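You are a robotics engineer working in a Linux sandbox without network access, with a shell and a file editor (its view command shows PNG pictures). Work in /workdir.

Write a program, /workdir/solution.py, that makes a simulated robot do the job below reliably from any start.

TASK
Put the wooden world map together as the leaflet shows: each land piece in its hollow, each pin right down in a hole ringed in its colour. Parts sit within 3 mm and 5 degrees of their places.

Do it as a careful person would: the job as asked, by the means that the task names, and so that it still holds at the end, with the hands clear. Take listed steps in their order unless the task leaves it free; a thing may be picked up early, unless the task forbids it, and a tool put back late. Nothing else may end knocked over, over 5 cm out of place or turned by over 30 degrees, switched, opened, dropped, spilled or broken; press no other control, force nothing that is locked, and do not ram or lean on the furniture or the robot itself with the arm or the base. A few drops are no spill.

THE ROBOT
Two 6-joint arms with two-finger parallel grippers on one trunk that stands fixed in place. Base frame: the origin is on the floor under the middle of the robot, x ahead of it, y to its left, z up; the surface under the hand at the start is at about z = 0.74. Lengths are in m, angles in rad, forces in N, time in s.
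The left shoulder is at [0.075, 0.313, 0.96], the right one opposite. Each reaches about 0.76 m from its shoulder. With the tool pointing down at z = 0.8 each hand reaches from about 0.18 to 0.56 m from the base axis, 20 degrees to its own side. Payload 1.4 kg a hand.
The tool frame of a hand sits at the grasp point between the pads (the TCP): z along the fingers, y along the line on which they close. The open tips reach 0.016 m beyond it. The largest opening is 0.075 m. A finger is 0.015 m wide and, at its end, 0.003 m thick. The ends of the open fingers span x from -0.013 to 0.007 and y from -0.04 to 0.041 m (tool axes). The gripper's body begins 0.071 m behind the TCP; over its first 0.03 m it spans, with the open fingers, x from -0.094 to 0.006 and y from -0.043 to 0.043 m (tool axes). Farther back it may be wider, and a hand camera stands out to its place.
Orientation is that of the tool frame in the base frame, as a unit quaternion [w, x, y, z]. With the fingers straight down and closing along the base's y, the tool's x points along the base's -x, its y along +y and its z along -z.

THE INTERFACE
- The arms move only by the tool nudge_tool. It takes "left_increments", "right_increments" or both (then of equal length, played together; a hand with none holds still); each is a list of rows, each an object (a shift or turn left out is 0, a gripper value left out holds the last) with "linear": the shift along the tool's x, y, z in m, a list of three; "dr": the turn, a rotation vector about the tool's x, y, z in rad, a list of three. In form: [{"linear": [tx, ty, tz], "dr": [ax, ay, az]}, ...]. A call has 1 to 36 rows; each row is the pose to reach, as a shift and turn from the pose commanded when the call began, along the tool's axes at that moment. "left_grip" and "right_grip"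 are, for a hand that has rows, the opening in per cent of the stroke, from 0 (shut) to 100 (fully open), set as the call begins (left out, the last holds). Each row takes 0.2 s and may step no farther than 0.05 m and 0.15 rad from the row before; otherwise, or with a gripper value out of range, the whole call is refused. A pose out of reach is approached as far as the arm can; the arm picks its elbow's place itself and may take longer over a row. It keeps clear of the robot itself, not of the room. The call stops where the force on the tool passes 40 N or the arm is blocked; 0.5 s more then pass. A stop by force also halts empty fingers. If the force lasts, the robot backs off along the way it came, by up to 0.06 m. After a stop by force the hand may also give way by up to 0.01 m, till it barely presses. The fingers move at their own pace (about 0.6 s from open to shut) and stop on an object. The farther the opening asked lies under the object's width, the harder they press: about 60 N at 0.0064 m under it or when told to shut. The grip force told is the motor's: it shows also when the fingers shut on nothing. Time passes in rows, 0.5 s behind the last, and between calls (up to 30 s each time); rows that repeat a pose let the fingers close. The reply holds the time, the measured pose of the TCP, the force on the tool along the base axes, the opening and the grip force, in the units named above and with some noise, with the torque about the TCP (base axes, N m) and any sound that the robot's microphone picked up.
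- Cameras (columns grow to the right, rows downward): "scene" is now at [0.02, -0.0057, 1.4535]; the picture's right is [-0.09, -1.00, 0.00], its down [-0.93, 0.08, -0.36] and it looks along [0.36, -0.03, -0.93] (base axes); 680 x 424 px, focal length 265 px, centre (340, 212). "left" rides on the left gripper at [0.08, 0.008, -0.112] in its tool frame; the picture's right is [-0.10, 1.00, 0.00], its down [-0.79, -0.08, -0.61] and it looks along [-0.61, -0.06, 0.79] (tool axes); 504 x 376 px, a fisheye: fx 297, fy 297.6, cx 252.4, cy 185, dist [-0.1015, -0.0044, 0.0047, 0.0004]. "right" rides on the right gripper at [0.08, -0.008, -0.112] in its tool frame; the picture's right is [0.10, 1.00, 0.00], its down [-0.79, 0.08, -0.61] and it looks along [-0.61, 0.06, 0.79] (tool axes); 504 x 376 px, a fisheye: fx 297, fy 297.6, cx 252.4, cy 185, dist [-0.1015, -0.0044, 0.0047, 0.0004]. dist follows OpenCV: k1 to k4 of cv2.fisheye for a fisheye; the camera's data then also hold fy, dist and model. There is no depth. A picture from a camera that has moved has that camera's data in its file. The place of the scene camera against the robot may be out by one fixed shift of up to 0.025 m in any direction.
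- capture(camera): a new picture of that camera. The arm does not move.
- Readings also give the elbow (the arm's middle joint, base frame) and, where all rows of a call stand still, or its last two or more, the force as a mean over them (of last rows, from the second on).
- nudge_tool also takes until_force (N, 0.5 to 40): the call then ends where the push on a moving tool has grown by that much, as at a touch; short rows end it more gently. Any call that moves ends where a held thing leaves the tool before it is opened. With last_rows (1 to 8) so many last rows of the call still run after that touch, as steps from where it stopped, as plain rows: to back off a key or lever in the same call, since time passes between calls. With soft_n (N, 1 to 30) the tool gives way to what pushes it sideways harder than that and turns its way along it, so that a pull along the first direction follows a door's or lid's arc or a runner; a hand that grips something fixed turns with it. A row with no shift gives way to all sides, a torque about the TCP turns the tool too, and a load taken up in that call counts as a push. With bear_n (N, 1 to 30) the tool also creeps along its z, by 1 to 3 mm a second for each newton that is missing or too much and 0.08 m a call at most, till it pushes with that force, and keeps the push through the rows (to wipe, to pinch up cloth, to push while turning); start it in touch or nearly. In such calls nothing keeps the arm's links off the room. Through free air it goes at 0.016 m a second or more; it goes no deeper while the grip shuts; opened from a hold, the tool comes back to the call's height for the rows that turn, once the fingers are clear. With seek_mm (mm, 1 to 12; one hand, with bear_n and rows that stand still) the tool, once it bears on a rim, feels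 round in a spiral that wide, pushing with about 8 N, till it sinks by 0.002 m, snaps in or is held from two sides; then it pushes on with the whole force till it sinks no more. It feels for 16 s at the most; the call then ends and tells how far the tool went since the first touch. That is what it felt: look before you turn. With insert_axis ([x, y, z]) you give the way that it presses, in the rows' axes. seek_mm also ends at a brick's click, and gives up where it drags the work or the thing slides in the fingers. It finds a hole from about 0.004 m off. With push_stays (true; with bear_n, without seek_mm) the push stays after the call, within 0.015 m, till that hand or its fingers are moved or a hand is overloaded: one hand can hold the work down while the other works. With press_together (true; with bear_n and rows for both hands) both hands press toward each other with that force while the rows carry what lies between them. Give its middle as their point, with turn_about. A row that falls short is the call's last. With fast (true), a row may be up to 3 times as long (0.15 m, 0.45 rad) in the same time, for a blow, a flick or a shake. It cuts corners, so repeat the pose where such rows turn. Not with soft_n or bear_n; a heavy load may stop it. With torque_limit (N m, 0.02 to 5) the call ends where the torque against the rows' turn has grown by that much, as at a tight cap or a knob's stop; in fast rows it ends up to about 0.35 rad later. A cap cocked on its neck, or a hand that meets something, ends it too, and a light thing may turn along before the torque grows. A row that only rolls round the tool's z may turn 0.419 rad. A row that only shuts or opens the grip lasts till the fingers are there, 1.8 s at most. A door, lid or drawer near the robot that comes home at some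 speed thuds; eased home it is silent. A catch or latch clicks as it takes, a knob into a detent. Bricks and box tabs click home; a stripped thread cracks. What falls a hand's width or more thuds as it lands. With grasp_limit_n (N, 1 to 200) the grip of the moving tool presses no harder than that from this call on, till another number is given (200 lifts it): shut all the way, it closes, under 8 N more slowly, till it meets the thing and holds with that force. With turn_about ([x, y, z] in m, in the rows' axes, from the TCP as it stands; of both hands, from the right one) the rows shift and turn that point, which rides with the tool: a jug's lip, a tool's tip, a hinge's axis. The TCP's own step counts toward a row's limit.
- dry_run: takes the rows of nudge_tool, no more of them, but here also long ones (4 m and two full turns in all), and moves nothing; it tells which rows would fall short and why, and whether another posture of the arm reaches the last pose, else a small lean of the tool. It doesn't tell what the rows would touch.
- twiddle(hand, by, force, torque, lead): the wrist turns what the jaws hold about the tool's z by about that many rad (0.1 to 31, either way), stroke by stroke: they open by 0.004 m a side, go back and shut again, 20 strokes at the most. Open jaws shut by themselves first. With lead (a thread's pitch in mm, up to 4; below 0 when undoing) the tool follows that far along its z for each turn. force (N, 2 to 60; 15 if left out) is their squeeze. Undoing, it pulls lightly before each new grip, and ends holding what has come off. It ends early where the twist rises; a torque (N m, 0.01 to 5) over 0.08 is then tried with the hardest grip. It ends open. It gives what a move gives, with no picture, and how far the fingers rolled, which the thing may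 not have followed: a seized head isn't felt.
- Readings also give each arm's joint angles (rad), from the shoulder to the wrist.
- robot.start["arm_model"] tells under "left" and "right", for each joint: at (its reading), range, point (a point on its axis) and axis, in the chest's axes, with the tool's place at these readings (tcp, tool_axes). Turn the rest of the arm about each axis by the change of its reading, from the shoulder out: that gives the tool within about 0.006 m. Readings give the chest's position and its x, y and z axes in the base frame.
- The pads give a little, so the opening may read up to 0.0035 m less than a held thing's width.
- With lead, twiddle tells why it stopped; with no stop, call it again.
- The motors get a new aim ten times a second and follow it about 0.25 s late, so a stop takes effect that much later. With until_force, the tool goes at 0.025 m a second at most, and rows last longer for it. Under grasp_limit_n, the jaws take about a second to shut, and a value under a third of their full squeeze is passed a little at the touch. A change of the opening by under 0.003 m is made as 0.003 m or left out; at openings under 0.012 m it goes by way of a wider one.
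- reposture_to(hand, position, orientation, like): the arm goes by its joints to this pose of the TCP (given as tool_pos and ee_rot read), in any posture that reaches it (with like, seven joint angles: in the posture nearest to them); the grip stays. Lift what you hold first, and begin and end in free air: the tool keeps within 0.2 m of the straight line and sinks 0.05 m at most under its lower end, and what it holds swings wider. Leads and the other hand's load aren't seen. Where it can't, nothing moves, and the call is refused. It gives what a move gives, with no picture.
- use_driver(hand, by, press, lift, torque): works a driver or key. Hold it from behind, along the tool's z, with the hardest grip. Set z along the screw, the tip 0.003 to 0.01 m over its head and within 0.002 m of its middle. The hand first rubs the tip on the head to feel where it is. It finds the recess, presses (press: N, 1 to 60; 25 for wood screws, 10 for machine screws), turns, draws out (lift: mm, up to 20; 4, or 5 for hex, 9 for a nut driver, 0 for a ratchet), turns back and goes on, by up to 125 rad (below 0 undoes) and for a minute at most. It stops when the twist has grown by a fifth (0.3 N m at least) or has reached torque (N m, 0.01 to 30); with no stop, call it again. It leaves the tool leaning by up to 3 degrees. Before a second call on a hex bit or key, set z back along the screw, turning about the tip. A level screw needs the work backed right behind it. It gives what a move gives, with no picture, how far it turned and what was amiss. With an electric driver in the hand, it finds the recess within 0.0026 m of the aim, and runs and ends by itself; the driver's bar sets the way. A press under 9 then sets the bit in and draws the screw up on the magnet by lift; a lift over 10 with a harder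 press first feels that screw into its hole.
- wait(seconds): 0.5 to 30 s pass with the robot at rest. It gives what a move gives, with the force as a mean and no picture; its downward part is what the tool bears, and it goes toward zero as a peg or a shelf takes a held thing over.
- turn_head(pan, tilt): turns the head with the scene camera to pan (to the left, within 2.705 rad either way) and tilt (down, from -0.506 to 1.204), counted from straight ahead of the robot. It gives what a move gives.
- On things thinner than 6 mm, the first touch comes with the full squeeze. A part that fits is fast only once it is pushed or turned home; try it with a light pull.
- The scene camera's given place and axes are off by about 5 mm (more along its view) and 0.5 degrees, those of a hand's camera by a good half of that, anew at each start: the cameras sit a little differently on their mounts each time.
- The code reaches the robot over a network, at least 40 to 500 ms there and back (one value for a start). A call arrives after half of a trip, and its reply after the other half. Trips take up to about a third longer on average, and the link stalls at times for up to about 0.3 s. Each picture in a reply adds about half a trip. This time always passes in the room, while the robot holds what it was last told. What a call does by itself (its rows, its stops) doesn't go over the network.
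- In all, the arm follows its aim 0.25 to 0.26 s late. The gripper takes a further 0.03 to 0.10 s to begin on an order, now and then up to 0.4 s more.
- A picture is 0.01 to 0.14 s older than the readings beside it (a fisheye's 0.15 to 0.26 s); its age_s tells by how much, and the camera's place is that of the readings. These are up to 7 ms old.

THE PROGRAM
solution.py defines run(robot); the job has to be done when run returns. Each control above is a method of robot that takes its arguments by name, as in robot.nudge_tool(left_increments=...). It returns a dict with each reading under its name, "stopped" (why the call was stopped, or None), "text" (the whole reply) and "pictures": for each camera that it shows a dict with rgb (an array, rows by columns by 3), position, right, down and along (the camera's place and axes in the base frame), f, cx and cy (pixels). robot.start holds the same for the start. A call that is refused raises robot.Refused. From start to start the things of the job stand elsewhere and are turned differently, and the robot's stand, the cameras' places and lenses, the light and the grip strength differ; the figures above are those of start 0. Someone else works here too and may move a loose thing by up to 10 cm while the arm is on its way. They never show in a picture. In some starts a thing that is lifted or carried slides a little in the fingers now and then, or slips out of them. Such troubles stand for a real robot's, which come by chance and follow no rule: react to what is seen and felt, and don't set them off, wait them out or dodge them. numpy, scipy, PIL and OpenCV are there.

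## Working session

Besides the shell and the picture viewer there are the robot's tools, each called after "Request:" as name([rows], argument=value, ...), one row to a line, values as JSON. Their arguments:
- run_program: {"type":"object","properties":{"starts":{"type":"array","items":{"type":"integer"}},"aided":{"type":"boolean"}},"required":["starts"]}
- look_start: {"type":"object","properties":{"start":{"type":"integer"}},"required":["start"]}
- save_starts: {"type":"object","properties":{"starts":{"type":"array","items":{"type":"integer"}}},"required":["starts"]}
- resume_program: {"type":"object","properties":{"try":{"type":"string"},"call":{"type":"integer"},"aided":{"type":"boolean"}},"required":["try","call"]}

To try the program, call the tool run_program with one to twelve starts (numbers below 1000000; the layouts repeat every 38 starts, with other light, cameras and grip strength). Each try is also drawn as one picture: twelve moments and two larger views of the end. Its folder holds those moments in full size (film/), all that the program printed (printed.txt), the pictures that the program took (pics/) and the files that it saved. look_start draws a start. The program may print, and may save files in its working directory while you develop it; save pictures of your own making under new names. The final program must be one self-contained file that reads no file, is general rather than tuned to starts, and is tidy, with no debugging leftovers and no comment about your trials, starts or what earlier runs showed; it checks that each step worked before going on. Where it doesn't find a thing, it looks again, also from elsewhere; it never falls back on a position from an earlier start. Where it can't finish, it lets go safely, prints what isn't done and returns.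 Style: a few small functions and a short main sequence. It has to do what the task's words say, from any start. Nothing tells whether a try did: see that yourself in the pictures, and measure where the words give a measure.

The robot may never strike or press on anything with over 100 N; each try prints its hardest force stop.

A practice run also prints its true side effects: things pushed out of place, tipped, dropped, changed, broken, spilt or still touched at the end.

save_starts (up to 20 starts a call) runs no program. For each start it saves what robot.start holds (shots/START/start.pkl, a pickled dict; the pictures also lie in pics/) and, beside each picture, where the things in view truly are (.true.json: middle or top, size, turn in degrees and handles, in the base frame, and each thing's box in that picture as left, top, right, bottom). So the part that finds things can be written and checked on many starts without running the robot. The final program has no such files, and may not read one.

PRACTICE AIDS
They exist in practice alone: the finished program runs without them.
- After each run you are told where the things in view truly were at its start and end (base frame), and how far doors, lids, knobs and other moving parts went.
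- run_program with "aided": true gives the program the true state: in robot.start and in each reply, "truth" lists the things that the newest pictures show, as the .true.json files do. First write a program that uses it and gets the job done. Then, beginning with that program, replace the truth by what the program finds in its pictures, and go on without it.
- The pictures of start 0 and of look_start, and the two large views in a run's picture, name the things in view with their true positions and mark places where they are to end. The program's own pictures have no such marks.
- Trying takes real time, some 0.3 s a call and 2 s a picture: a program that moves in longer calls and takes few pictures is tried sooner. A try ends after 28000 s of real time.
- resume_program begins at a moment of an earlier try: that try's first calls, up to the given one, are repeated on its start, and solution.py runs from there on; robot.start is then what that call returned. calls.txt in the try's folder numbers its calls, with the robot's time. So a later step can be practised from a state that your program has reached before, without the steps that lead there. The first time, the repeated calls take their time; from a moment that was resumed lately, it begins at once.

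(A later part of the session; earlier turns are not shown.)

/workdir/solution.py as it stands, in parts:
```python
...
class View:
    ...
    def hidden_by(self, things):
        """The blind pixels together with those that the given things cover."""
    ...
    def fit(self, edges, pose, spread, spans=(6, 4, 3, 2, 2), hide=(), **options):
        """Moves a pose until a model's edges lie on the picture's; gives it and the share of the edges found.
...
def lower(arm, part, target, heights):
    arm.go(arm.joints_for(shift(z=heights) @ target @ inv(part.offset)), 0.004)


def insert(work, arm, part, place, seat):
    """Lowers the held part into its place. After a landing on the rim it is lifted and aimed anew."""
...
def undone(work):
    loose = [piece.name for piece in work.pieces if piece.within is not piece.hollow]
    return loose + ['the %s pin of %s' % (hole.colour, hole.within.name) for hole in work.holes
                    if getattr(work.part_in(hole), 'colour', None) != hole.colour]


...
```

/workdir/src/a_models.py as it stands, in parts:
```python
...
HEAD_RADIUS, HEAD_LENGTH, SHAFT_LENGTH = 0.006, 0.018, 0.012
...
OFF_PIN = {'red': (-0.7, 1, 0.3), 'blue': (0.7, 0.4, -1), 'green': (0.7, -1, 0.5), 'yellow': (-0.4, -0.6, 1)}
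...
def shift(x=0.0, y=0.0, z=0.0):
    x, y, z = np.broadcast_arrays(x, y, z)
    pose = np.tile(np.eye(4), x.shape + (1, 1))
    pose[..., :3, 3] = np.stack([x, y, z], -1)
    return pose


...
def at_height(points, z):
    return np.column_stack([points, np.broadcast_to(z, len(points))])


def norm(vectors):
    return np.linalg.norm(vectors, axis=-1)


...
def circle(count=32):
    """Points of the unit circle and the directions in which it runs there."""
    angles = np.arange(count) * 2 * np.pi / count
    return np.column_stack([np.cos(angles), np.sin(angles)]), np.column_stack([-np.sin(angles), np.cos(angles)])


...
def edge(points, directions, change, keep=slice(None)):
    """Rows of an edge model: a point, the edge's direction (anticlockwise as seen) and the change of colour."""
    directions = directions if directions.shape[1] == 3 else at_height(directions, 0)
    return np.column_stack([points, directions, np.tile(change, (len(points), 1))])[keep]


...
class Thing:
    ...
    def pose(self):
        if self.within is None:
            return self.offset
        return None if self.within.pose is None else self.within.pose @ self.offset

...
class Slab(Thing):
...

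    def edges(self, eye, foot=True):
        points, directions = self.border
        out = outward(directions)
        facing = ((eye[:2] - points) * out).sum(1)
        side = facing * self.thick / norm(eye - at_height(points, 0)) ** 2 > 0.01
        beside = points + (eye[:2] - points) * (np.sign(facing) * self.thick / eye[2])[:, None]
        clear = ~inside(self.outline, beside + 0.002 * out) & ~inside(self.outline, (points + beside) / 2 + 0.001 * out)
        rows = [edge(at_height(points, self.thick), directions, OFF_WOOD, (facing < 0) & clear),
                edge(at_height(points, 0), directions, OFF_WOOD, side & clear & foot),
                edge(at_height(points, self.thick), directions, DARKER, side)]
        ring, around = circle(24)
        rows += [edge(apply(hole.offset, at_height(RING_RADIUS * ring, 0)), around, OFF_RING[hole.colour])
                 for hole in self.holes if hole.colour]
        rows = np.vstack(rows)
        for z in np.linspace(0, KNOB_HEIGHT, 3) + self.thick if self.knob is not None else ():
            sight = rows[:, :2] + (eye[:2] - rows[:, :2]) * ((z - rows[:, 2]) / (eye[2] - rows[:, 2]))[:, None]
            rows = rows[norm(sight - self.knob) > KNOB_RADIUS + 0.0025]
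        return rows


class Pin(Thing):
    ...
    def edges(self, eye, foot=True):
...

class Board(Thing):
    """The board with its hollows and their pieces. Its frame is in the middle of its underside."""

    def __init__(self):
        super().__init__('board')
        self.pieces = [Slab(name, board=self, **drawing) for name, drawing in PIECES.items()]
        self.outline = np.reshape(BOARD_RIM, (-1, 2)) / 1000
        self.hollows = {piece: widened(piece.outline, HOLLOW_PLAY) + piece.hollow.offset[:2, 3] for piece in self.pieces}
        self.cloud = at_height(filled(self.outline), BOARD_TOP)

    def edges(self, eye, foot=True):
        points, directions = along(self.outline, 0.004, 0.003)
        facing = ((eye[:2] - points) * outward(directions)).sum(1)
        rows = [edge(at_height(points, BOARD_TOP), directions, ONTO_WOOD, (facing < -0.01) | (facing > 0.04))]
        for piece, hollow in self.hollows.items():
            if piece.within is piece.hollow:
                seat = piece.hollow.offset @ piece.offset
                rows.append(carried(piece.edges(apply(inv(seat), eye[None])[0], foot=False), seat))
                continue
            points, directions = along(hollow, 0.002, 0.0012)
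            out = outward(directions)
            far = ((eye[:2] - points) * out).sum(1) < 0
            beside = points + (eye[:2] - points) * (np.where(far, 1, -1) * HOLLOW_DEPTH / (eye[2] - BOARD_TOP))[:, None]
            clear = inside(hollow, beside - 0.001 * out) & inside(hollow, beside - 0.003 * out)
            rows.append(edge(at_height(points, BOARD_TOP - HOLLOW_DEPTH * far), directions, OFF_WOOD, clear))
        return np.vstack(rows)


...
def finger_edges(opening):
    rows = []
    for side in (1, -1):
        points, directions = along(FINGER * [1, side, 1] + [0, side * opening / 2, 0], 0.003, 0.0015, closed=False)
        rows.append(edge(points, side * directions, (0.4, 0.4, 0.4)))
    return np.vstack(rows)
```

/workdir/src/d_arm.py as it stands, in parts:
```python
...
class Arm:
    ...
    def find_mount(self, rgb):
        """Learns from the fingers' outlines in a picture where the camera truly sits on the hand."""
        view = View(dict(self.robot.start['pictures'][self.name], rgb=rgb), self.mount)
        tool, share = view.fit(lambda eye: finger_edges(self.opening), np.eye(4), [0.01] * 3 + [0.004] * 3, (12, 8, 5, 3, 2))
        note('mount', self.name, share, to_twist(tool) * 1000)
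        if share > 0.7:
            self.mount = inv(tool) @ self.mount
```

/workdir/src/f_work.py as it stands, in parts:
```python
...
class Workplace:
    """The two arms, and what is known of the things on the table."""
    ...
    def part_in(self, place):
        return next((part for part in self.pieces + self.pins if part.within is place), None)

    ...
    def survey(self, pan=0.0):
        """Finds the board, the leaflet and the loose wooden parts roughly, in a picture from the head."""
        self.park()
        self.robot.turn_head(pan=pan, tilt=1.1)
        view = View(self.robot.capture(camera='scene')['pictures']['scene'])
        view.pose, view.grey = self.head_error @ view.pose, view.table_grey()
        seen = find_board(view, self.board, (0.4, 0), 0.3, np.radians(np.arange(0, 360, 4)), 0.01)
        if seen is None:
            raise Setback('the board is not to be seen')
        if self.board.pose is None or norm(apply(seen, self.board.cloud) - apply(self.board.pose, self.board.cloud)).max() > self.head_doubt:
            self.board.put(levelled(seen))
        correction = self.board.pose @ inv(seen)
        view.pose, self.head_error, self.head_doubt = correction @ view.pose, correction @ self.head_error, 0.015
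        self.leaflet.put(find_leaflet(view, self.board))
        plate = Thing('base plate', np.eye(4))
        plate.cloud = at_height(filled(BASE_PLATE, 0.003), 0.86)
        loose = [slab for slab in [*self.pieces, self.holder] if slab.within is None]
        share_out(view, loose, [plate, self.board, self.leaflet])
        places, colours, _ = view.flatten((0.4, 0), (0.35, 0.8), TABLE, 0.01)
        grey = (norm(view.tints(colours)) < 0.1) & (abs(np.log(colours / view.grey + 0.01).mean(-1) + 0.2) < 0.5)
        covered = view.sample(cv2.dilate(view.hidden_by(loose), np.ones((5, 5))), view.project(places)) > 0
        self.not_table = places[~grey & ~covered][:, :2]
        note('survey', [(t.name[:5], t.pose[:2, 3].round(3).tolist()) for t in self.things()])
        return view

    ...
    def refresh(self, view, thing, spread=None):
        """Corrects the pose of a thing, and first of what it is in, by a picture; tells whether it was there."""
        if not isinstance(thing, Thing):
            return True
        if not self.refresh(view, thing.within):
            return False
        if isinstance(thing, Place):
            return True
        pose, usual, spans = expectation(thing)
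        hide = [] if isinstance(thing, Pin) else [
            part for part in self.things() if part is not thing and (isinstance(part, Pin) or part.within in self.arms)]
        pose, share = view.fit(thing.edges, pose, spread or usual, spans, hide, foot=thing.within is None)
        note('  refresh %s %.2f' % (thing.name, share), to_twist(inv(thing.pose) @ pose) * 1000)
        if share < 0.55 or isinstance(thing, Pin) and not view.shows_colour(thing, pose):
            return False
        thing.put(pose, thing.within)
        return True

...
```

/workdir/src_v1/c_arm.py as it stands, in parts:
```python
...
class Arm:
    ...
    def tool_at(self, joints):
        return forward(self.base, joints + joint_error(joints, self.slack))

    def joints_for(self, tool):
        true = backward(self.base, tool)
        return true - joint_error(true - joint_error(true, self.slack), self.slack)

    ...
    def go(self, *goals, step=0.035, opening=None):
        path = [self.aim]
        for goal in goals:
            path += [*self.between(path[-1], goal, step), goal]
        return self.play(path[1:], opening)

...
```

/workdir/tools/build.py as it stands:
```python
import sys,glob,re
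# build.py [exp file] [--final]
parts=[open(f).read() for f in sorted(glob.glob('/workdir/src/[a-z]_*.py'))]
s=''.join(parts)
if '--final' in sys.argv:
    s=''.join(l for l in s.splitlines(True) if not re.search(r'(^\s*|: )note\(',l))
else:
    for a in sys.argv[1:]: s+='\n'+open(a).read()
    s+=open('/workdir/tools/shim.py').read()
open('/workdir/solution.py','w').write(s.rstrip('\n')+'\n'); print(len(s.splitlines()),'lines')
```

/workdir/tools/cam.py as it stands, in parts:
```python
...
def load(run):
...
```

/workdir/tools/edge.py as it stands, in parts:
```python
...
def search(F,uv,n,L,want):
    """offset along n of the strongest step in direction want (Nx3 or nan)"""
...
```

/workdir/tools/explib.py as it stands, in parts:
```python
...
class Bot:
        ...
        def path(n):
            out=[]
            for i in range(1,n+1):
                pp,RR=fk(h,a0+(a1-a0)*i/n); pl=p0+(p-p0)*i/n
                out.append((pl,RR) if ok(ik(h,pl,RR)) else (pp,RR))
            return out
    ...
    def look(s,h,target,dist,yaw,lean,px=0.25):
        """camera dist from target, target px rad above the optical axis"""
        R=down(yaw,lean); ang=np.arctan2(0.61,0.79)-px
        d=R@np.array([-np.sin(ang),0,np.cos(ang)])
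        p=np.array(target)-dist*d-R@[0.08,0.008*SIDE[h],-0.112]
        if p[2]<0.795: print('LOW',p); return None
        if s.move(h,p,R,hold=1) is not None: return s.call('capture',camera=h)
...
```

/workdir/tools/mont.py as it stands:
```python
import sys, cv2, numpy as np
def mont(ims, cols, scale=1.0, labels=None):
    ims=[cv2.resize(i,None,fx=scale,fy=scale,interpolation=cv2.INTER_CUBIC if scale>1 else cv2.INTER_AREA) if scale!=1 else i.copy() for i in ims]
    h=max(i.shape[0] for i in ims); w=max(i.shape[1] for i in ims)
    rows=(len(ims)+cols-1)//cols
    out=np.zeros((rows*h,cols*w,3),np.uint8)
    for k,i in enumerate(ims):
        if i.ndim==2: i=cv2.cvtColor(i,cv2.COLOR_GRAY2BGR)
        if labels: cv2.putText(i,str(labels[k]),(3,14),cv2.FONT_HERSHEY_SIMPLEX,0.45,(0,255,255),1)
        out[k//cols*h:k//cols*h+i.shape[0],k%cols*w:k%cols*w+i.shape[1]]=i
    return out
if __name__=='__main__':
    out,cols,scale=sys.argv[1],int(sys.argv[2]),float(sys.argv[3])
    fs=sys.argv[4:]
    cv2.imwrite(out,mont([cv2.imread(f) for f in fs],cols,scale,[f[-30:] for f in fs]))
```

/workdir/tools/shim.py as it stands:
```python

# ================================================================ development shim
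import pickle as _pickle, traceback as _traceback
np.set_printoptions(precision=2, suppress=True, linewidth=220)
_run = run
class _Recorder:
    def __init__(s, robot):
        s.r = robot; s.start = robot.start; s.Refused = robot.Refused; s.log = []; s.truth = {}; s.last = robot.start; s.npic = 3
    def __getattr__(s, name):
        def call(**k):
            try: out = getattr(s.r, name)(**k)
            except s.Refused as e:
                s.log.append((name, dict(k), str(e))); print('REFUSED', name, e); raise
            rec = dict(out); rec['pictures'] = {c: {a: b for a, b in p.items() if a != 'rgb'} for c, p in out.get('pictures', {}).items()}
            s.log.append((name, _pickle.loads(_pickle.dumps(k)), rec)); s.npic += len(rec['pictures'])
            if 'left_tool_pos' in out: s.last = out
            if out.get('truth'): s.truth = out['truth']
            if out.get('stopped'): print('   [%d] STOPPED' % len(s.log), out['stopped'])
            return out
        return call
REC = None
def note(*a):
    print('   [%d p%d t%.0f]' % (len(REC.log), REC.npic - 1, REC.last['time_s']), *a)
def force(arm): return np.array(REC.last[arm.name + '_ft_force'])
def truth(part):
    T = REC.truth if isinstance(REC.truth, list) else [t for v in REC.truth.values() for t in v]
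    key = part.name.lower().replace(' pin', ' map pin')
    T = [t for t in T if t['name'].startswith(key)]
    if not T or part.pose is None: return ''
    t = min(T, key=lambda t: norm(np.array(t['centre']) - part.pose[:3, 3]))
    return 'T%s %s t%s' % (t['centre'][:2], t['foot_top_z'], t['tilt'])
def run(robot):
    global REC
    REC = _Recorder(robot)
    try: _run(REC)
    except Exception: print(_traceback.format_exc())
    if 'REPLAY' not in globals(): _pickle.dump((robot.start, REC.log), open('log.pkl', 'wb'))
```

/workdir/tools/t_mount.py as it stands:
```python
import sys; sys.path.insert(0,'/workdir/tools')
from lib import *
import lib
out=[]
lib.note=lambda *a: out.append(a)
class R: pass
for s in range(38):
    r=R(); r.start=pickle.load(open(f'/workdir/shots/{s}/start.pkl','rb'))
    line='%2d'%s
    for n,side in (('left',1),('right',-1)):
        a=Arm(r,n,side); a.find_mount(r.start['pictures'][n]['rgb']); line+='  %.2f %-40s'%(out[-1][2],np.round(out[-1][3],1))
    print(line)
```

```bash
cd /workdir && cat > tools/ed.py <<'E'
def sub(f,a,b,c=1):
    f='/workdir/'+f; s=open(f).read(); assert a in s,(f,a); open(f,'w').write(s.replace(a,b,c))
def between(f,a,b,new):
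    f='/workdir/'+f; s=open(f).read(); i=s.index(a); j=s.index(b,i+1) if b else len(s); open(f,'w').write(s[:i]+new+s[j:])
E
python - <<'E'
import sys; sys.path.insert(0,'tools')
from ed import *
sub('src/d_arm.py',"""        tool, share = view.fit(lambda eye: finger_edges(self.opening), np.eye(4), [0.01] * 3 + [0.004] * 3, (12, 8, 5, 3, 2))
""","""        fits = [view.fit(lambda eye: finger_edges(self.opening), shift(x, y, -0.7 * x), [0.01] * 3 + [0.004] * 3, (8, 6, 4, 3, 2))
                for x, y in itertools.product((0, -0.005, 0.005), repeat=2)]
        tool, share = max(fits, key=lambda fit: fit[1])
""")
between('src/a_models.py',"    def edges(self, eye, foot=True):\n        ring, around = circle(28)","class Board",'''    def edges(self, eye, foot=True):
        ring, around = circle(56)
        near = ring @ eye[:2] - HEAD_RADIUS
        rows = []
        for z, way in ((HEAD_LENGTH, 1), (0, -1))[:1 + foot]:
            end_seen = way * (eye[2] - z) > 0
            shown = (near if not end_seen else -near) > 0.2 * norm(eye[:2])
            rows.append(edge(at_height(HEAD_RADIUS * ring, z), around * (way if end_seen else -way),
                             OFF_PIN[self.colour], shown))
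        across = np.array([-eye[1], eye[0]]) / norm(eye[:2])
        heights = np.linspace(0.002 if foot else 0.008, HEAD_LENGTH - 0.002, 14)
        for way in (1, -1):
            rows.append(edge(at_height(np.tile(way * HEAD_RADIUS * across, (14, 1)), heights),
                             np.tile([0, 0, way], (14, 1)), OFF_PIN[self.colour]))
        return np.vstack(rows)


''')
sub('src/f_work.py',"hide, foot=thing.within is None)","hide,\n                               foot=thing.within is None or isinstance(thing, Pin) and thing.within in self.arms)")
sub('src/f_work.py',"cv2.dilate(view.hidden_by(loose), np.ones((5, 5)))","cv2.dilate(view.hidden_by(self.things()), np.ones((5, 5)))")
open('tools/shim.py','w').write('''
# ================================================================ development shim
import pickle as _pickle, traceback as _traceback, time as _time
np.set_printoptions(precision=2, suppress=True, linewidth=220)
_run, _bring, _get_bearings = run, bring, get_bearings
class _Stop(BaseException): pass
class _Recorder:
    def __init__(s, robot):
        s.r = robot; s.start = robot.start; s.Refused = robot.Refused; s.log = []; s.truth = {}; s.last = robot.start
        s.npic = len(robot.start.get('pictures', {})); s.states = {}; s.setbacks = 0
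        if RESUME: s.start = dict(robot.start, pictures={c: dict(p, rgb=np.zeros((376, 504, 3), np.uint8)) for c, p in RESUME['cameras'].items()})
    def __getattr__(s, name):
        def call(**k):
            if len(s.log) >= MAX_CALLS or s.setbacks >= MAX_SETBACKS: raise _Stop()
            try: out = getattr(s.r, name)(**k)
            except s.Refused as e:
                s.log.append((name, dict(k), str(e))); print('REFUSED', name, e); raise
            rec = dict(out); rec.pop('text', 0); rec['pictures'] = {c: {a: b for a, b in p.items() if a != 'rgb'} for c, p in out.get('pictures', {}).items()}
            s.log.append((name, _pickle.loads(_pickle.dumps(k)), rec)); s.npic += len(rec['pictures'])
            if 'left_tool_pos' in out: s.last = out
            if out.get('truth'): s.truth = out['truth']
            if out.get('stopped'): print('   [%d] STOPPED' % len(s.log), out['stopped'])
            for line in out.get('text', '').splitlines():
                if 'sound' in line or 'heard' in line: print('   [%d] SOUND' % len(s.log), line)
            if name == 'capture' and WORK: s.states[len(s.log)] = snapshot(WORK[0])
            return out
        return call
REC, WORK = None, []
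def _everything(w): return [w.board, w.holder, w.leaflet, *w.pieces, *w.pins], [*(p.hollow for p in w.pieces), *w.holes, *w.holder.holes, *w.arms, None]
def snapshot(w):
    things, places = _everything(w)
    return dict(things=[(t.offset, places.index(t.within)) for t in things], arms=[{k: v for k, v in vars(a).items() if k != 'robot'} for a in w.arms],
                work=dict(head_error=w.head_error, head_doubt=w.head_doubt, not_table=w.not_table), unparked=[w.arms.index(a) for a in w.unparked],
                cameras={c: {a: b for a, b in p.items() if a != 'rgb'} for c, p in REC.start['pictures'].items()})
def restore(w, state):
    things, places = _everything(w)
    for t, (offset, k) in zip(things, state['things']): t.offset, t.within = offset, places[k]
    for a, d in zip(w.arms, state['arms']): vars(a).update(d)
    vars(w).update(state['work']); w.unparked = [w.arms[k] for k in state['unparked']]
def get_bearings(work):
    WORK[:] = [work]
    if not RESUME: return _get_bearings(work)
    restore(work, RESUME); return True
def bring(work, part, goal):
    REC.states[len(REC.log)] = snapshot(work); note('BRING', part.name, goal.name, 'cpu %.0f' % _time.process_time())
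    return _bring(work, part, goal)
def note(*a):
    REC.setbacks += a[0] == 'SETBACK'
    print('   [%d p%d t%.0f]' % (len(REC.log), REC.npic - 1, REC.last['time_s']), *a)
def force(arm): return np.array(REC.last[arm.name + '_ft_force'])
def truth(part):
    T = REC.truth if isinstance(REC.truth, list) else [t for v in REC.truth.values() for t in v]
    key = part.name.lower().replace(' pin', ' map pin')
    T = [t for t in T if t['name'].startswith(key)]
    if not T or part.pose is None: return ''
    t = min(T, key=lambda t: norm(np.array(t['centre']) - part.pose[:3, 3]))
    return 'T%s %s t%s' % (t['centre'][:2], t['foot_top_z'], t['tilt'])
def run(robot):
    global REC
    REC = _Recorder(robot); t0 = _time.time()
    try: _run(REC)
    except _Stop: print('BUDGET USED UP')
    except Exception: print(_traceback.format_exc())
    if 'REPLAY' not in globals():
        _pickle.dump((REC.start, REC.log), open('log.pkl', 'wb')); _pickle.dump(REC.states, open('states.pkl', 'wb'))
    print('.' * 2600 + '\\nreal %.0f s, cpu %.0f s, setbacks %d' % (_time.time() - t0, _time.process_time(), REC.setbacks), 'undone', WORK and undone(WORK[0]))
''')
open('tools/build.py','w').write('''import sys,glob,re,argparse,pickle,base64
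p=argparse.ArgumentParser(); p.add_argument('exp',nargs='*'); p.add_argument('--final',action='store_true'); p.add_argument('--resume',nargs=2)
p.add_argument('--calls',type=int,default=750); p.add_argument('--setbacks',type=int,default=8); A=p.parse_args()
s=''.join(open(f).read() for f in sorted(glob.glob('/workdir/src/[a-z]_*.py')))
if A.final:
    s=''.join(l for l in s.splitlines(True) if not re.search(r'(^\\s*|: )note\\(',l))
else:
    for a in A.exp: s+='\\n'+open(a).read()
    s+='\\nMAX_CALLS, MAX_SETBACKS, RESUME = %d, %d, None\\n'%(A.calls,A.setbacks)
    if A.resume:
        st=pickle.load(open(glob.glob(f'/workdir/runs/{A.resume[0]}*')[0]+'/states.pkl','rb'))[int(A.resume[1])]
        s+='import pickle, base64\\nRESUME = pickle.loads(base64.b64decode(%r))\\n'%base64.b64encode(pickle.dumps(st))
    s+=open('/workdir/tools/shim.py').read()
compile(s,'solution.py','exec')
open('/workdir/solution.py','w').write(s.rstrip('\\n')+'\\n'); print(len(s.splitlines()),'lines')
''')
open('tools/exp4.py','w').write('''
def run(robot):
    work = Workplace(robot)
    get_bearings(work)
    na = work.pieces[2]
    bring(work, na, na.hollow)
    for colour, hole in (('red', na.holes[0]), ('blue', na.holes[1]), ('yellow', None), ('green', None)):
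        pin = [p for p in work.pins if p.colour == colour and p.within in work.holder.holes][0]
        hole = hole or [h for h in work.holder.holes if work.part_in(h) is None][0]
        bring(work, pin, hole)
''')
E
python tools/t_mount.py | awk '{ if ($2<0.85) print; else for(i=3;i<=NF;i++) if ($i ~ /^0\.[0-7][0-9]$/) print }'; python tools/build.py tools/exp4.py --calls 220 --setbacks 1
```

```text
32  0.71 [ 1.4  0.  -3.1  1.9  0.5 -1.8]           0.94 [ 1.4  0.5 -0.5 -3.8  0.1  2.7]         
1439 lines
```

Request:
run_program(starts=[1,2,3,4], aided=true)

```text
start 1: the program ran to its end; ended at 227 s after 115 calls; force stops 0; side effects: none; picture: runs/015_start1/film.png
truly, at the start (base frame, m): map board middle [0.382, -0.115, 0.749], turned -96.0 degrees; north america piece middle [0.375, 0.226, 0.756], turned -100.0 degrees; south america piece middle [0.498, 0.358, 0.747], turned -55.0 degrees; greenland piece middle [0.47, 0.168, 0.747], turned 129.0 degrees; africa piece middle [0.419, -0.442, 0.756], turned -77.0 degrees; europe piece middle [0.488, -0.606, 0.747], turned 161.0 degrees; asia piece middle [0.252, -0.447, 0.756], turned -88.0 degrees; australia piece middle [0.533, -0.443, 0.747], turned 180.0 degrees; blue map pin middle [0.556, 0.234, 0.761], turned -62.0 degrees; green map pin middle [0.573, 0.202, 0.761], turned -62.0 degrees; red map pin middle [0.59, 0.17, 0.761], turned -62.0 degrees; yellow map pin middle [0.607, 0.139, 0.761], turned -62.0 degrees; blue map pin middle [0.587, 0.251, 0.761], turned -62.0 degrees; green map pin middle [0.604, 0.219, 0.761], turned -62.0 degrees; red map pin middle [0.621, 0.187, 0.761], turned -62.0 degrees; yellow map pin middle [0.639, 0.156, 0.761], turned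 -62.0 degrees
truly, at the end (base frame, m): map board middle [0.382, -0.115, 0.749], turned -96.0 degrees; north america piece middle [0.436, 0.019, 0.77], turned -96.0 degrees; south america piece middle [0.498, 0.358, 0.747], turned -55.0 degrees; greenland piece middle [0.47, 0.168, 0.747], turned 129.0 degrees; africa piece middle [0.419, -0.442, 0.756], turned -77.0 degrees; europe piece middle [0.488, -0.606, 0.747], turned 161.0 degrees; asia piece middle [0.252, -0.447, 0.756], turned -88.0 degrees; australia piece middle [0.533, -0.443, 0.747], turned 180.0 degrees; blue map pin middle [0.555, 0.234, 0.761], turned -62.0 degrees; green map pin middle [0.572, 0.203, 0.761], turned -62.0 degrees; red map pin middle [0.59, 0.171, 0.761], turned -62.0 degrees; yellow map pin middle [0.607, 0.14, 0.761], turned -62.0 degrees; blue map pin middle [0.587, 0.252, 0.761], turned -62.0 degrees; green map pin middle [0.604, 0.221, 0.761], turned -62.0 degrees; red map pin middle [0.433, 0.021, 0.778], turned -95.0 degrees; yellow map pin middle [0.639, 0.158, 0.761], turned -62.0 degrees
...........................................................................................................................................................................................................................................................................................................................................................................................................................................................................................................................................................................................................................................................................................................................................................................................................................................................................................................................................................................................................................................................................................................................................................................................................................................................................................................................................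................................................................................................................................................................................................................................................................................................................................................................................................................................................................................................................................................................................................................................................................................................................................................................................................................................................................................................
real 270 s, cpu 17 s, setbacks 1 undone ['Greenland', 'South America', 'Australia', 'Europe', 'Africa', 'Asia', 'the green pin of South America', 'the red pin of North America', 'the blue pin of North America', 'the blue pin of Australia', 'the red pin of Europe', 'the yellow pin of Africa', 'the yellow pin of Asia', 'the green pin of Asia']

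start 2: the program ran to its end; ended at 175 s after 84 calls; force stops 0; side effects: none; picture: runs/015_start2/film.png
truly, at the start (base frame, m): map board middle [0.391, -0.034, 0.749], turned -89.0 degrees; north america piece middle [0.344, 0.33, 0.756], turned -86.0 degrees; south america piece middle [0.499, 0.463, 0.747], turned 71.0 degrees; greenland piece middle [0.445, 0.301, 0.747], turned -91.0 degrees; africa piece middle [0.432, -0.359, 0.756], turned -92.0 degrees; europe piece middle [0.573, -0.516, 0.747], turned 2.0 degrees; asia piece middle [0.278, -0.387, 0.756], turned -105.0 degrees; australia piece middle [0.537, -0.383, 0.747], turned 20.0 degrees; blue map pin middle [0.534, 0.349, 0.761], turned -73.0 degrees; green map pin middle [0.545, 0.314, 0.761], turned -73.0 degrees; red map pin middle [0.556, 0.28, 0.761], turned -73.0 degrees; yellow map pin middle [0.566, 0.246, 0.761], turned -73.0 degrees; blue map pin middle [0.569, 0.359, 0.761], turned -73.0 degrees; green map pin middle [0.579, 0.325, 0.761], turned -73.0 degrees; red map pin middle [0.59, 0.291, 0.761], turned -73.0 degrees; yellow map pin middle [0.6, 0.256, 0.761], turned -73.0 degrees
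truly, at the end (base frame, m): map board middle [0.391, -0.034, 0.749], turned -89.0 degrees; north america piece middle [0.428, 0.106, 0.77], turned -89.0 degrees; south america piece middle [0.499, 0.463, 0.747], turned 71.0 degrees; greenland piece middle [0.445, 0.301, 0.747], turned -91.0 degrees; africa piece middle [0.432, -0.359, 0.756], turned -92.0 degrees; europe piece middle [0.573, -0.516, 0.747], turned 2.0 degrees; asia piece middle [0.278, -0.387, 0.756], turned -105.0 degrees; australia piece middle [0.537, -0.383, 0.747], turned 20.0 degrees; blue map pin middle [0.534, 0.349, 0.761], turned -73.0 degrees; green map pin middle [0.545, 0.314, 0.761], turned -73.0 degrees; red map pin middle [0.555, 0.28, 0.761], turned -73.0 degrees; yellow map pin middle [0.566, 0.246, 0.761], turned -73.0 degrees; blue map pin middle [0.569, 0.359, 0.761], turned -73.0 degrees; green map pin middle [0.579, 0.325, 0.761], turned -73.0 degrees; red map pin middle [0.379, 0.127, 0.765], turned 34.0 degrees; yellow map pin middle [0.6, 0.256, 0.761], turned -73.0 degrees
..............................................................................................................................................................................................................................................................................................................................................................................................................................................................................................................................................................................................................................................................................................................................................................................................................................................................................................................................................................................................................................................................................................................................................................................................................................................................................................................................................................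.............................................................................................................................................................................................................................................................................................................................................................................................................................................................................................................................................................................................................................................................................................................................................................................................................................................................................
real 185 s, cpu 13 s, setbacks 1 undone ['Greenland', 'South America', 'Australia', 'Europe', 'Africa', 'Asia', 'the green pin of South America', 'the red pin of North America', 'the blue pin of North America', 'the blue pin of Australia', 'the red pin of Europe', 'the yellow pin of Africa', 'the yellow pin of Asia', 'the green pin of Asia']

start 3: the program ran to its end; ended at 254 s after 112 calls; force stops 0; side effects: none; picture: runs/015_start3/film.png
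truly, at the start (base frame, m): map board middle [0.375, -0.157, 0.749], turned -90.0 degrees; north america piece middle [0.251, 0.213, 0.756], turned -76.0 degrees; south america piece middle [0.38, 0.26, 0.747], turned -170.0 degrees; greenland piece middle [0.35, 0.141, 0.747], turned -81.0 degrees; africa piece middle [0.46, -0.459, 0.756], turned 3.0 degrees; europe piece middle [0.523, -0.593, 0.747], turned 138.0 degrees; asia piece middle [0.287, -0.58, 0.756], turned -107.0 degrees; australia piece middle [0.628, -0.423, 0.747], turned -169.0 degrees; blue map pin middle [0.549, 0.241, 0.761], turned -127.0 degrees; green map pin middle [0.527, 0.212, 0.761], turned -127.0 degrees; red map pin middle [0.505, 0.184, 0.761], turned -127.0 degrees; yellow map pin middle [0.483, 0.155, 0.761], turned -127.0 degrees; blue map pin middle [0.577, 0.219, 0.761], turned -127.0 degrees; green map pin middle [0.555, 0.19, 0.761], turned -127.0 degrees; red map pin middle [0.534, 0.162, 0.761], turned -127.0 degrees; yellow map pin middle [0.512, 0.133, 0.761], turned -127.0 degrees
truly, at the end (base frame, m): map board middle [0.375, -0.157, 0.749], turned -90.0 degrees; north america piece middle [0.415, -0.018, 0.77], turned -89.0 degrees; south america piece middle [0.38, 0.26, 0.747], turned -170.0 degrees; greenland piece middle [0.35, 0.141, 0.747], turned -81.0 degrees; africa piece middle [0.46, -0.459, 0.756], turned 3.0 degrees; europe piece middle [0.523, -0.593, 0.747], turned 138.0 degrees; asia piece middle [0.287, -0.58, 0.756], turned -107.0 degrees; australia piece middle [0.628, -0.423, 0.747], turned -169.0 degrees; red map pin middle [0.309, 0.058, 0.765], turned -49.0 degrees; yellow map pin middle [0.483, 0.156, 0.761], turned -128.0 degrees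; yellow map pin middle [0.511, 0.134, 0.761], turned -128.0 degrees; pin holder middle [0.53, 0.188, 0.749], turned -128.0 degrees; map leaflet middle [0.717, -0.135, 0.873], turned -85.0 degrees
...........................................................................................................................................................................................................................................................................................................................................................................................................................................................................................................................................................................................................................................................................................................................................................................................................................................................................................................................................................................................................................................................................................................................................................................................................................................................................................................................................................................................................................................................................................................................................................................................................................................................................................................................................................................................................................................................................................................................................................................................................................................................................................................................................................................................................................................
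real 287 s, cpu 17 s, setbacks 1 undone ['Greenland', 'South America', 'Australia', 'Europe', 'Africa', 'Asia', 'the green pin of South America', 'the red pin of North America', 'the blue pin of North America', 'the blue pin of Australia', 'the red pin of Europe', 'the yellow pin of Africa', 'the yellow pin of Asia', 'the green pin of Asia']

start 4: the program ran to its end; ended at 215 s after 99 calls; force stops 0; side effects: none; picture: runs/015_start4/film.png
truly, at the start (base frame, m): map board middle [0.342, 0.015, 0.749], turned -83.0 degrees; north america piece middle [0.247, 0.386, 0.756], turned -68.0 degrees; south america piece middle [0.358, 0.515, 0.747], turned 19.0 degrees; greenland piece middle [0.503, 0.236, 0.747], turned 168.0 degrees; africa piece middle [0.56, -0.172, 0.756], turned -171.0 degrees; europe piece middle [0.55, -0.363, 0.747], turned 93.0 degrees; asia piece middle [0.348, -0.351, 0.756], turned -112.0 degrees; australia piece middle [0.647, -0.328, 0.747], turned -39.0 degrees; blue map pin middle [0.467, 0.454, 0.761], turned -90.0 degrees; green map pin middle [0.466, 0.418, 0.761], turned -90.0 degrees; red map pin middle [0.466, 0.382, 0.761], turned -90.0 degrees; yellow map pin middle [0.466, 0.346, 0.761], turned -90.0 degrees; blue map pin middle [0.503, 0.453, 0.761], turned -90.0 degrees; green map pin middle [0.502, 0.417, 0.761], turned -90.0 degrees; red map pin middle [0.502, 0.381, 0.761], turned -90.0 degrees; yellow map pin middle [0.502, 0.345, 0.761], turned -90.0 degrees
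truly, at the end (base frame, m): map board middle [0.342, 0.015, 0.749], turned -83.0 degrees; north america piece middle [0.364, 0.158, 0.77], turned -83.0 degrees; south america piece middle [0.358, 0.515, 0.747], turned 19.0 degrees; greenland piece middle [0.503, 0.236, 0.747], turned 168.0 degrees; africa piece middle [0.56, -0.172, 0.756], turned -171.0 degrees; europe piece middle [0.55, -0.363, 0.747], turned 93.0 degrees; asia piece middle [0.348, -0.351, 0.756], turned -112.0 degrees; australia piece middle [0.647, -0.328, 0.747], turned -39.0 degrees; blue map pin middle [0.467, 0.454, 0.761], turned -90.0 degrees; green map pin middle [0.466, 0.418, 0.761], turned -90.0 degrees; red map pin middle [0.364, 0.169, 0.774], turned -98.0 degrees; yellow map pin middle [0.466, 0.346, 0.761], turned -90.0 degrees; blue map pin middle [0.502, 0.453, 0.761], turned -90.0 degrees; green map pin middle [0.502, 0.417, 0.761], turned -90.0 degrees; red map pin middle [0.502, 0.381, 0.761], turned -90.0 degrees; yellow map pin middle [0.502, 0.345, 0.761], turned -90.0 degrees
..........................................................................................................................................................................................................................................................................................................................................................................................................................................................................................................................................................................................................................................................................................................................................................................................................................................................................................................................................................................................................................................................................................................................................................................................................................................................................................................................................................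.................................................................................................................................................................................................................................................................................................................................................................................................................................................................................................................................................................................................................................................................................................................................................................................................................................................................................
real 234 s, cpu 17 s, setbacks 1 undone ['Greenland', 'South America', 'Australia', 'Europe', 'Africa', 'Asia', 'the green pin of South America', 'the red pin of North America', 'the blue pin of North America', 'the blue pin of Australia', 'the red pin of Europe', 'the yellow pin of Africa', 'the yellow pin of Asia', 'the green pin of Asia']
```

```bash
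cd /workdir; for r in 015_start1 015_start2 015_start3 015_start4; do echo == $r; sed -n '/BRING red/,$p' runs/$r/printed.txt | grep -v "refresh board\|refresh North\|refresh pin h\| at \|^\.\.\|^real" | cut -c1-175 | head -44; done
```

```text
== 015_start1
   [94 p42 t199] BRING red pin hole in North America cpu 16
   [94 p42 t199] plan red pin left to hole in North America [0.43 0.03] cost 0.93 hold 3 lean 0.45
   [96 p43 t202]   refresh red pin 1.00 [ 0.08 -0.18 -1.74  1.73  9.66  0.06]
   [98 p44 t204]   refresh red pin 1.00 [-0.62  0.03  0.17 -3.42 -6.25  0.03]
   [103 p44 t210] width 12.0 10.6
   [104 p45 t210]   refresh red pin 0.00 [ 0.  0.  0. -0. -0.  0.]
   [107 p46 t216]   refresh red pin 1.00 [-3.29 -2.78 -0.93  1.57 -2.06  0.  ]
   [109 p47 t218]   refresh red pin 1.00 [-0.86 -0.67 -0.72  0.06 -0.05 -0.  ]
   [109 p47 t218] INSERT red pin 0 [ 2.35 -0.4  16.22] [-5.08 -1.11  2.06] [0.2 0.1 0.4] T[0.43, 0.024] [0.776, 0.806] t1
   [111 p48 t221]   refresh red pin 1.00 [ 0.88  0.51  0.75 -2.12  2.78  0.  ]
   [111 p48 t221] INSERT red pin 1 [ 4.77 -3.24  4.05] [-23.74  18.81   4.29] [0.2 0.4 3.9] T[0.433, 0.021] [0.763, 0.794] t1
   [115 p49 t227]   refresh red pin 1.00 [ 2.32  3.97  2.01 13.45 13.86 -0.56]
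   [115 p49 t227] SEATED? red pin [ 3.93 -2.52  1.99] zmax 2.0 [13.45 13.86 -0.56] T[0.433, 0.021] [0.763, 0.794] t1
   [115 p49 t227] SETBACK the red pin doesn't sit right in the hole in North America
BUDGET USED UP
== 015_start2
   [66 p29 t148] BRING red pin hole in North America cpu 12
   [66 p29 t148] plan red pin left to hole in North America [0.42 0.12] cost 0.24 hold 0 lean 0.01
   [68 p30 t152]   refresh red pin 0.89 [ 0.04  0.13 -1.25  1.53  5.1  -0.34]
   [70 p31 t154]   refresh red pin 1.00 [-0.36  0.14 -1.06 -2.27 -3.68 -0.05]
   [72 p31 t157] width 12.0 10.7
   [73 p32 t157]   refresh red pin 0.00 [-0. -0.  0. -0. -0.  0.]
   [76 p33 t163]   refresh red pin 1.00 [-3.65  1.56 -3.35 14.23 28.65 -0.03]
   [78 p34 t165]   refresh red pin 0.91 [-0.61  0.62 -0.97  3.54  8.16  0.  ]
   [78 p34 t165] INSERT red pin 0 [ 2.2  -0.47 16.99] [ 7.85 19.05  2.35] [-0.6  0.2  0.3] T[0.422, 0.11] [0.781, 0.812] t2
   [80 p35 t169]   refresh red pin 0.77 [-0.08 -0.16  0.16  1.   -2.02 -0.  ]
   [80 p35 t169] INSERT red pin 1 [-0.23 -0.73  3.51] [ 4.57  4.57 -4.79] [0.8 0.  3.4] T[0.419, 0.11] [0.768, 0.798] t2
   [84 p36 t175]   refresh red pin 0.20 [  1.22   3.31   4.51 -12.06   3.86   0.  ]
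   [84 p36 t175] SETBACK the red pin doesn't sit right in the hole in North America
BUDGET USED UP
== 015_start3
   [90 p41 t217] BRING red pin hole in North America cpu 16
   [90 p41 t217] plan red pin left to hole in North America [ 0.42 -0.02] cost 0.25 hold 0 lean 0.01
   [92 p42 t223]   refresh red pin 0.92 [ 0.13 -0.06 -1.51  7.16 -0.12 -0.23]
   [95 p43 t226]   refresh red pin 0.74 [ 0.25  0.29 -0.91 -2.08  5.77  0.07]
   [100 p43 t234] width 12.0 10.5
   [101 p44 t234]   refresh red pin 0.00 [-0.  0.  0. -0. -0. -0.]
   [104 p45 t240]   refresh red pin 1.00 [  2.19   3.09  -2.52  19.11 -17.08  -0.  ]
   [106 p46 t243]   refresh red pin 1.00 [ 0.4   0.27 -0.4   3.97 -1.26  0.  ]
   [106 p46 t243] INSERT red pin 0 [-1.23 -3.9  18.28] [17.55 -0.35 -1.81] [-0.1  0.5 -0.2] T[0.413, -0.017] [0.78, 0.811] t1
   [108 p47 t246]   refresh red pin 0.91 [ 0.13  0.3  -0.6   1.34 -4.95 -0.  ]
   [108 p47 t246] INSERT red pin 1 [-0.43 -1.63  4.9 ] [16.61 -4.16 -0.65] [-0.6 -0.9  5.2] T[0.414, -0.015] [0.768, 0.798] t2
   [112 p48 t253]   refresh red pin 0.09 [ 1.44  0.44  0.   -3.29  5.58  0.14]
   [112 p48 t253] SETBACK the red pin doesn't sit right in the hole in North America
BUDGET USED UP
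== 015_start4
   [80 p36 t185] BRING red pin hole in North America cpu 16
   [80 p36 t185] plan red pin left to hole in North America [0.35 0.17] cost 0.01 hold 0 lean 0.01
   [82 p37 t189]   refresh red pin 1.00 [ 0.    0.06 -1.57  5.    0.72  0.07]
   [84 p38 t191]   refresh red pin 1.00 [-0.21  0.39 -0.76 -6.4  -4.38  0.16]
   [87 p38 t196] width 12.0 10.8
   [88 p39 t196]   refresh red pin 0.00 [ 0.  0.  0. -0.  0.  0.]
   [91 p40 t203]   refresh red pin 1.00 [ 0.1   1.78 -0.68  8.55 19.43 -0.  ]
   [93 p41 t205]   refresh red pin 0.90 [-0.16  1.7  -2.31 18.44  0.62  0.01]
   [93 p41 t205] INSERT red pin 0 [ 3.25 -0.68 16.03] [20.53  9.69  1.28] [-0.7 -0.6 -0.5] T[0.36, 0.161] [0.778, 0.809] t1
   [95 p42 t209]   refresh red pin 0.75 [-0.1   0.58 -0.81  6.68 -1.12  0.  ]
   [95 p42 t209] INSERT red pin 1 [-0.04  0.44  4.77] [12.13  3.76 -0.83] [2. 0. 9.] T[0.357, 0.163] [0.768, 0.798] t2
   [99 p43 t215]   refresh red pin 0.11 [ 5.53  3.08  8.14 -7.28 20.71  0.02]
   [99 p43 t215] SETBACK the red pin doesn't sit right in the hole in North America
BUDGET USED UP
```

```bash
cd /workdir && cat > tools/crop.py <<'E'
import sys,cv2,glob,numpy as np
sys.path.insert(0,'/workdir/tools')
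from mont import mont
# crop.py cols half scale run:idx,idx ...
cols,half,sc=int(sys.argv[1]),int(sys.argv[2]),float(sys.argv[3]); ims=[];names=[]
for a in sys.argv[4:]:
    r,ix=a.split(':'); run=glob.glob(f'/workdir/runs/{r}')[0]
    fs=sorted(glob.glob(run+'/pics/*.png'),key=lambda f:(int(f.split('/')[-1].split('_')[0]),f))
    for i in ix.split(','):
        im=cv2.imread(fs[int(i)]); im=im[max(160-half,0):160+half,252-half:252+half][::-1,::-1]
        ims.append(cv2.resize((255*(im/255.)**0.8).astype('uint8'),None,fx=sc,fy=sc,interpolation=cv2.INTER_CUBIC)); names.append(r[-7:]+' '+i)
cv2.imwrite('/workdir/v/m.png',mont(ims,cols,1,names))
E
python tools/crop.py 5 50 3.2 015_start1:44,45,46,47,48 015_start2:31,32,33,34,35 015_start4:38,39,40,41,42
```

```text
(no output)
```

View /workdir/v/m.png

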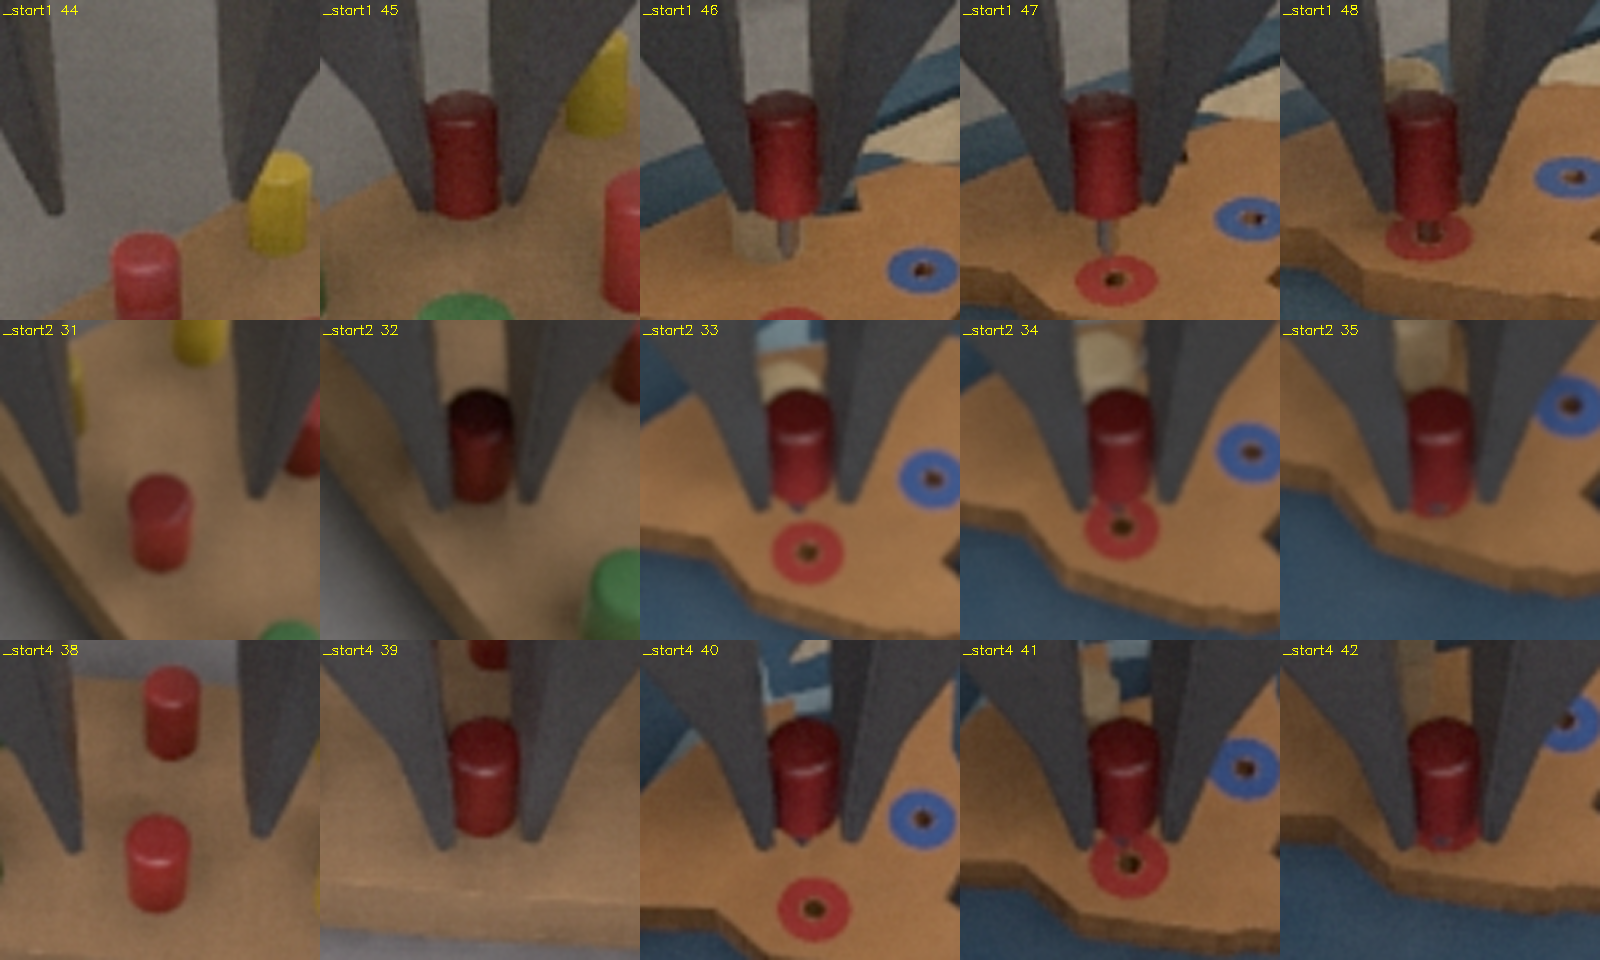

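```bash
cd /workdir && sed -i "s/print('.' \* 2600 + '\\\\nreal/print(' ' * 2600 + '\\\\nreal/" tools/shim.py && grep -n 2600 tools/shim.py && cat > tools/exp5.py <<'E'

def run(robot):
    work = Workplace(robot)
    get_bearings(work)
    arm = work.arms[0]; pin = work.part_in(arm)
    t0 = arm.tool_at(arm.aim); z0=arm.tool[2,3]
    na=work.pieces[2]
    for dz in (-5,-10,-15,-20,-27,-35,-45,-55,-20,0,8,12,16,22,30,40):
        arm.go([arm.joints_for(shift(z=dz/1000)@t0)],0.004)
        arm.look()
        note(dz, 'moved', (arm.tool[:3,3]-t0[:3,3])*1000-[0,0,(z0-t0[2,3])*1000], force(arm), truth(pin), truth(na), 'w %.1f'%(arm.opening*1000))
    print(REC.last['text'])
E
python tools/build.py tools/exp5.py --resume 015_start1 111; cat shots/1/pics/000_scene.true.json | python -c "
import json,sys; d=json.load(sys.stdin)
for k,v in d.items():
    if isinstance(v,list):
        for t in v:
            if 'holder' in t['name'] or 'north' in t['name']: print(t)
    else: print(k,v)"
```

```text
66:    print(' ' * 2600 + '\nreal %.0f s, cpu %.0f s, setbacks %d' % (_time.time() - t0, _time.process_time(), REC.setbacks), 'undone', WORK and undone(WORK[0]))
1443 lines
time_s 0.0
{'name': 'north america piece', 'centre': [0.375, 0.226, 0.756], 'size': [0.131, 0.09, 0.032], 'yaw': -100.0, 'tilt': 0, 'foot_top_z': [0.74, 0.772], 'box': [172, 244, 229, 281]}
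```

Request:
resume_program(try="015_start1", call=111, aided=true)

```text
start 1: the program ran to its end; ended at 245 s after 32 calls; force stops 0; side effects: gr pin red2 is still touched; picture: runs/016_start1/film.png
truly, at the start (base frame, m): map board middle [0.382, -0.115, 0.749], turned -96.0 degrees; north america piece middle [0.375, 0.226, 0.756], turned -100.0 degrees; south america piece middle [0.498, 0.358, 0.747], turned -55.0 degrees; greenland piece middle [0.47, 0.168, 0.747], turned 129.0 degrees; africa piece middle [0.419, -0.442, 0.756], turned -77.0 degrees; europe piece middle [0.488, -0.606, 0.747], turned 161.0 degrees; asia piece middle [0.252, -0.447, 0.756], turned -88.0 degrees; australia piece middle [0.533, -0.443, 0.747], turned 180.0 degrees; blue map pin middle [0.556, 0.234, 0.761], turned -62.0 degrees; green map pin middle [0.573, 0.202, 0.761], turned -62.0 degrees; red map pin middle [0.59, 0.17, 0.761], turned -62.0 degrees; yellow map pin middle [0.607, 0.139, 0.761], turned -62.0 degrees; blue map pin middle [0.587, 0.251, 0.761], turned -62.0 degrees; green map pin middle [0.604, 0.219, 0.761], turned -62.0 degrees; red map pin middle [0.621, 0.187, 0.761], turned -62.0 degrees; yellow map pin middle [0.639, 0.156, 0.761], turned -62.0 degrees
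truly, at the end (base frame, m): map board middle [0.382, -0.115, 0.749], turned -96.0 degrees; north america piece middle [0.426, 0.026, 0.799], turned -94.0 degrees; south america piece middle [0.498, 0.358, 0.747], turned -55.0 degrees; greenland piece middle [0.47, 0.168, 0.747], turned 129.0 degrees; africa piece middle [0.419, -0.442, 0.756], turned -77.0 degrees; europe piece middle [0.488, -0.606, 0.747], turned 161.0 degrees; asia piece middle [0.252, -0.447, 0.756], turned -88.0 degrees; australia piece middle [0.533, -0.443, 0.747], turned 180.0 degrees; blue map pin middle [0.555, 0.234, 0.761], turned -62.0 degrees; green map pin middle [0.572, 0.203, 0.761], turned -62.0 degrees; red map pin middle [0.59, 0.171, 0.761], turned -62.0 degrees; yellow map pin middle [0.607, 0.14, 0.761], turned -62.0 degrees; blue map pin middle [0.587, 0.252, 0.761], turned -62.0 degrees; green map pin middle [0.604, 0.221, 0.761], turned -62.0 degrees; red map pin middle [0.423, 0.028, 0.8], turned -95.0 degrees; yellow map pin middle [0.639, 0.158, 0.761], turned -62.0 degrees
                                                                                                                                                                                                                                                                                                                                                                                                                                                                                                                                                                                                                                                                                                                                                                                                                                                                                                                                                                                                                                                                                                                                                                                                                                                                                                                                                           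                                                                                                                                                                                                                                                                                                                                                                                                                                                                                                                                                                                                                                                                                                                                                                                                                                                                                  
real 76 s, cpu 1 s, setbacks 0 undone ['Greenland', 'South America', 'Australia', 'Europe', 'Africa', 'Asia', 'the green pin of South America', 'the red pin of North America', 'the blue pin of North America', 'the blue pin of Australia', 'the red pin of Europe', 'the yellow pin of Africa', 'the yellow pin of Asia', 'the green pin of Asia']
```

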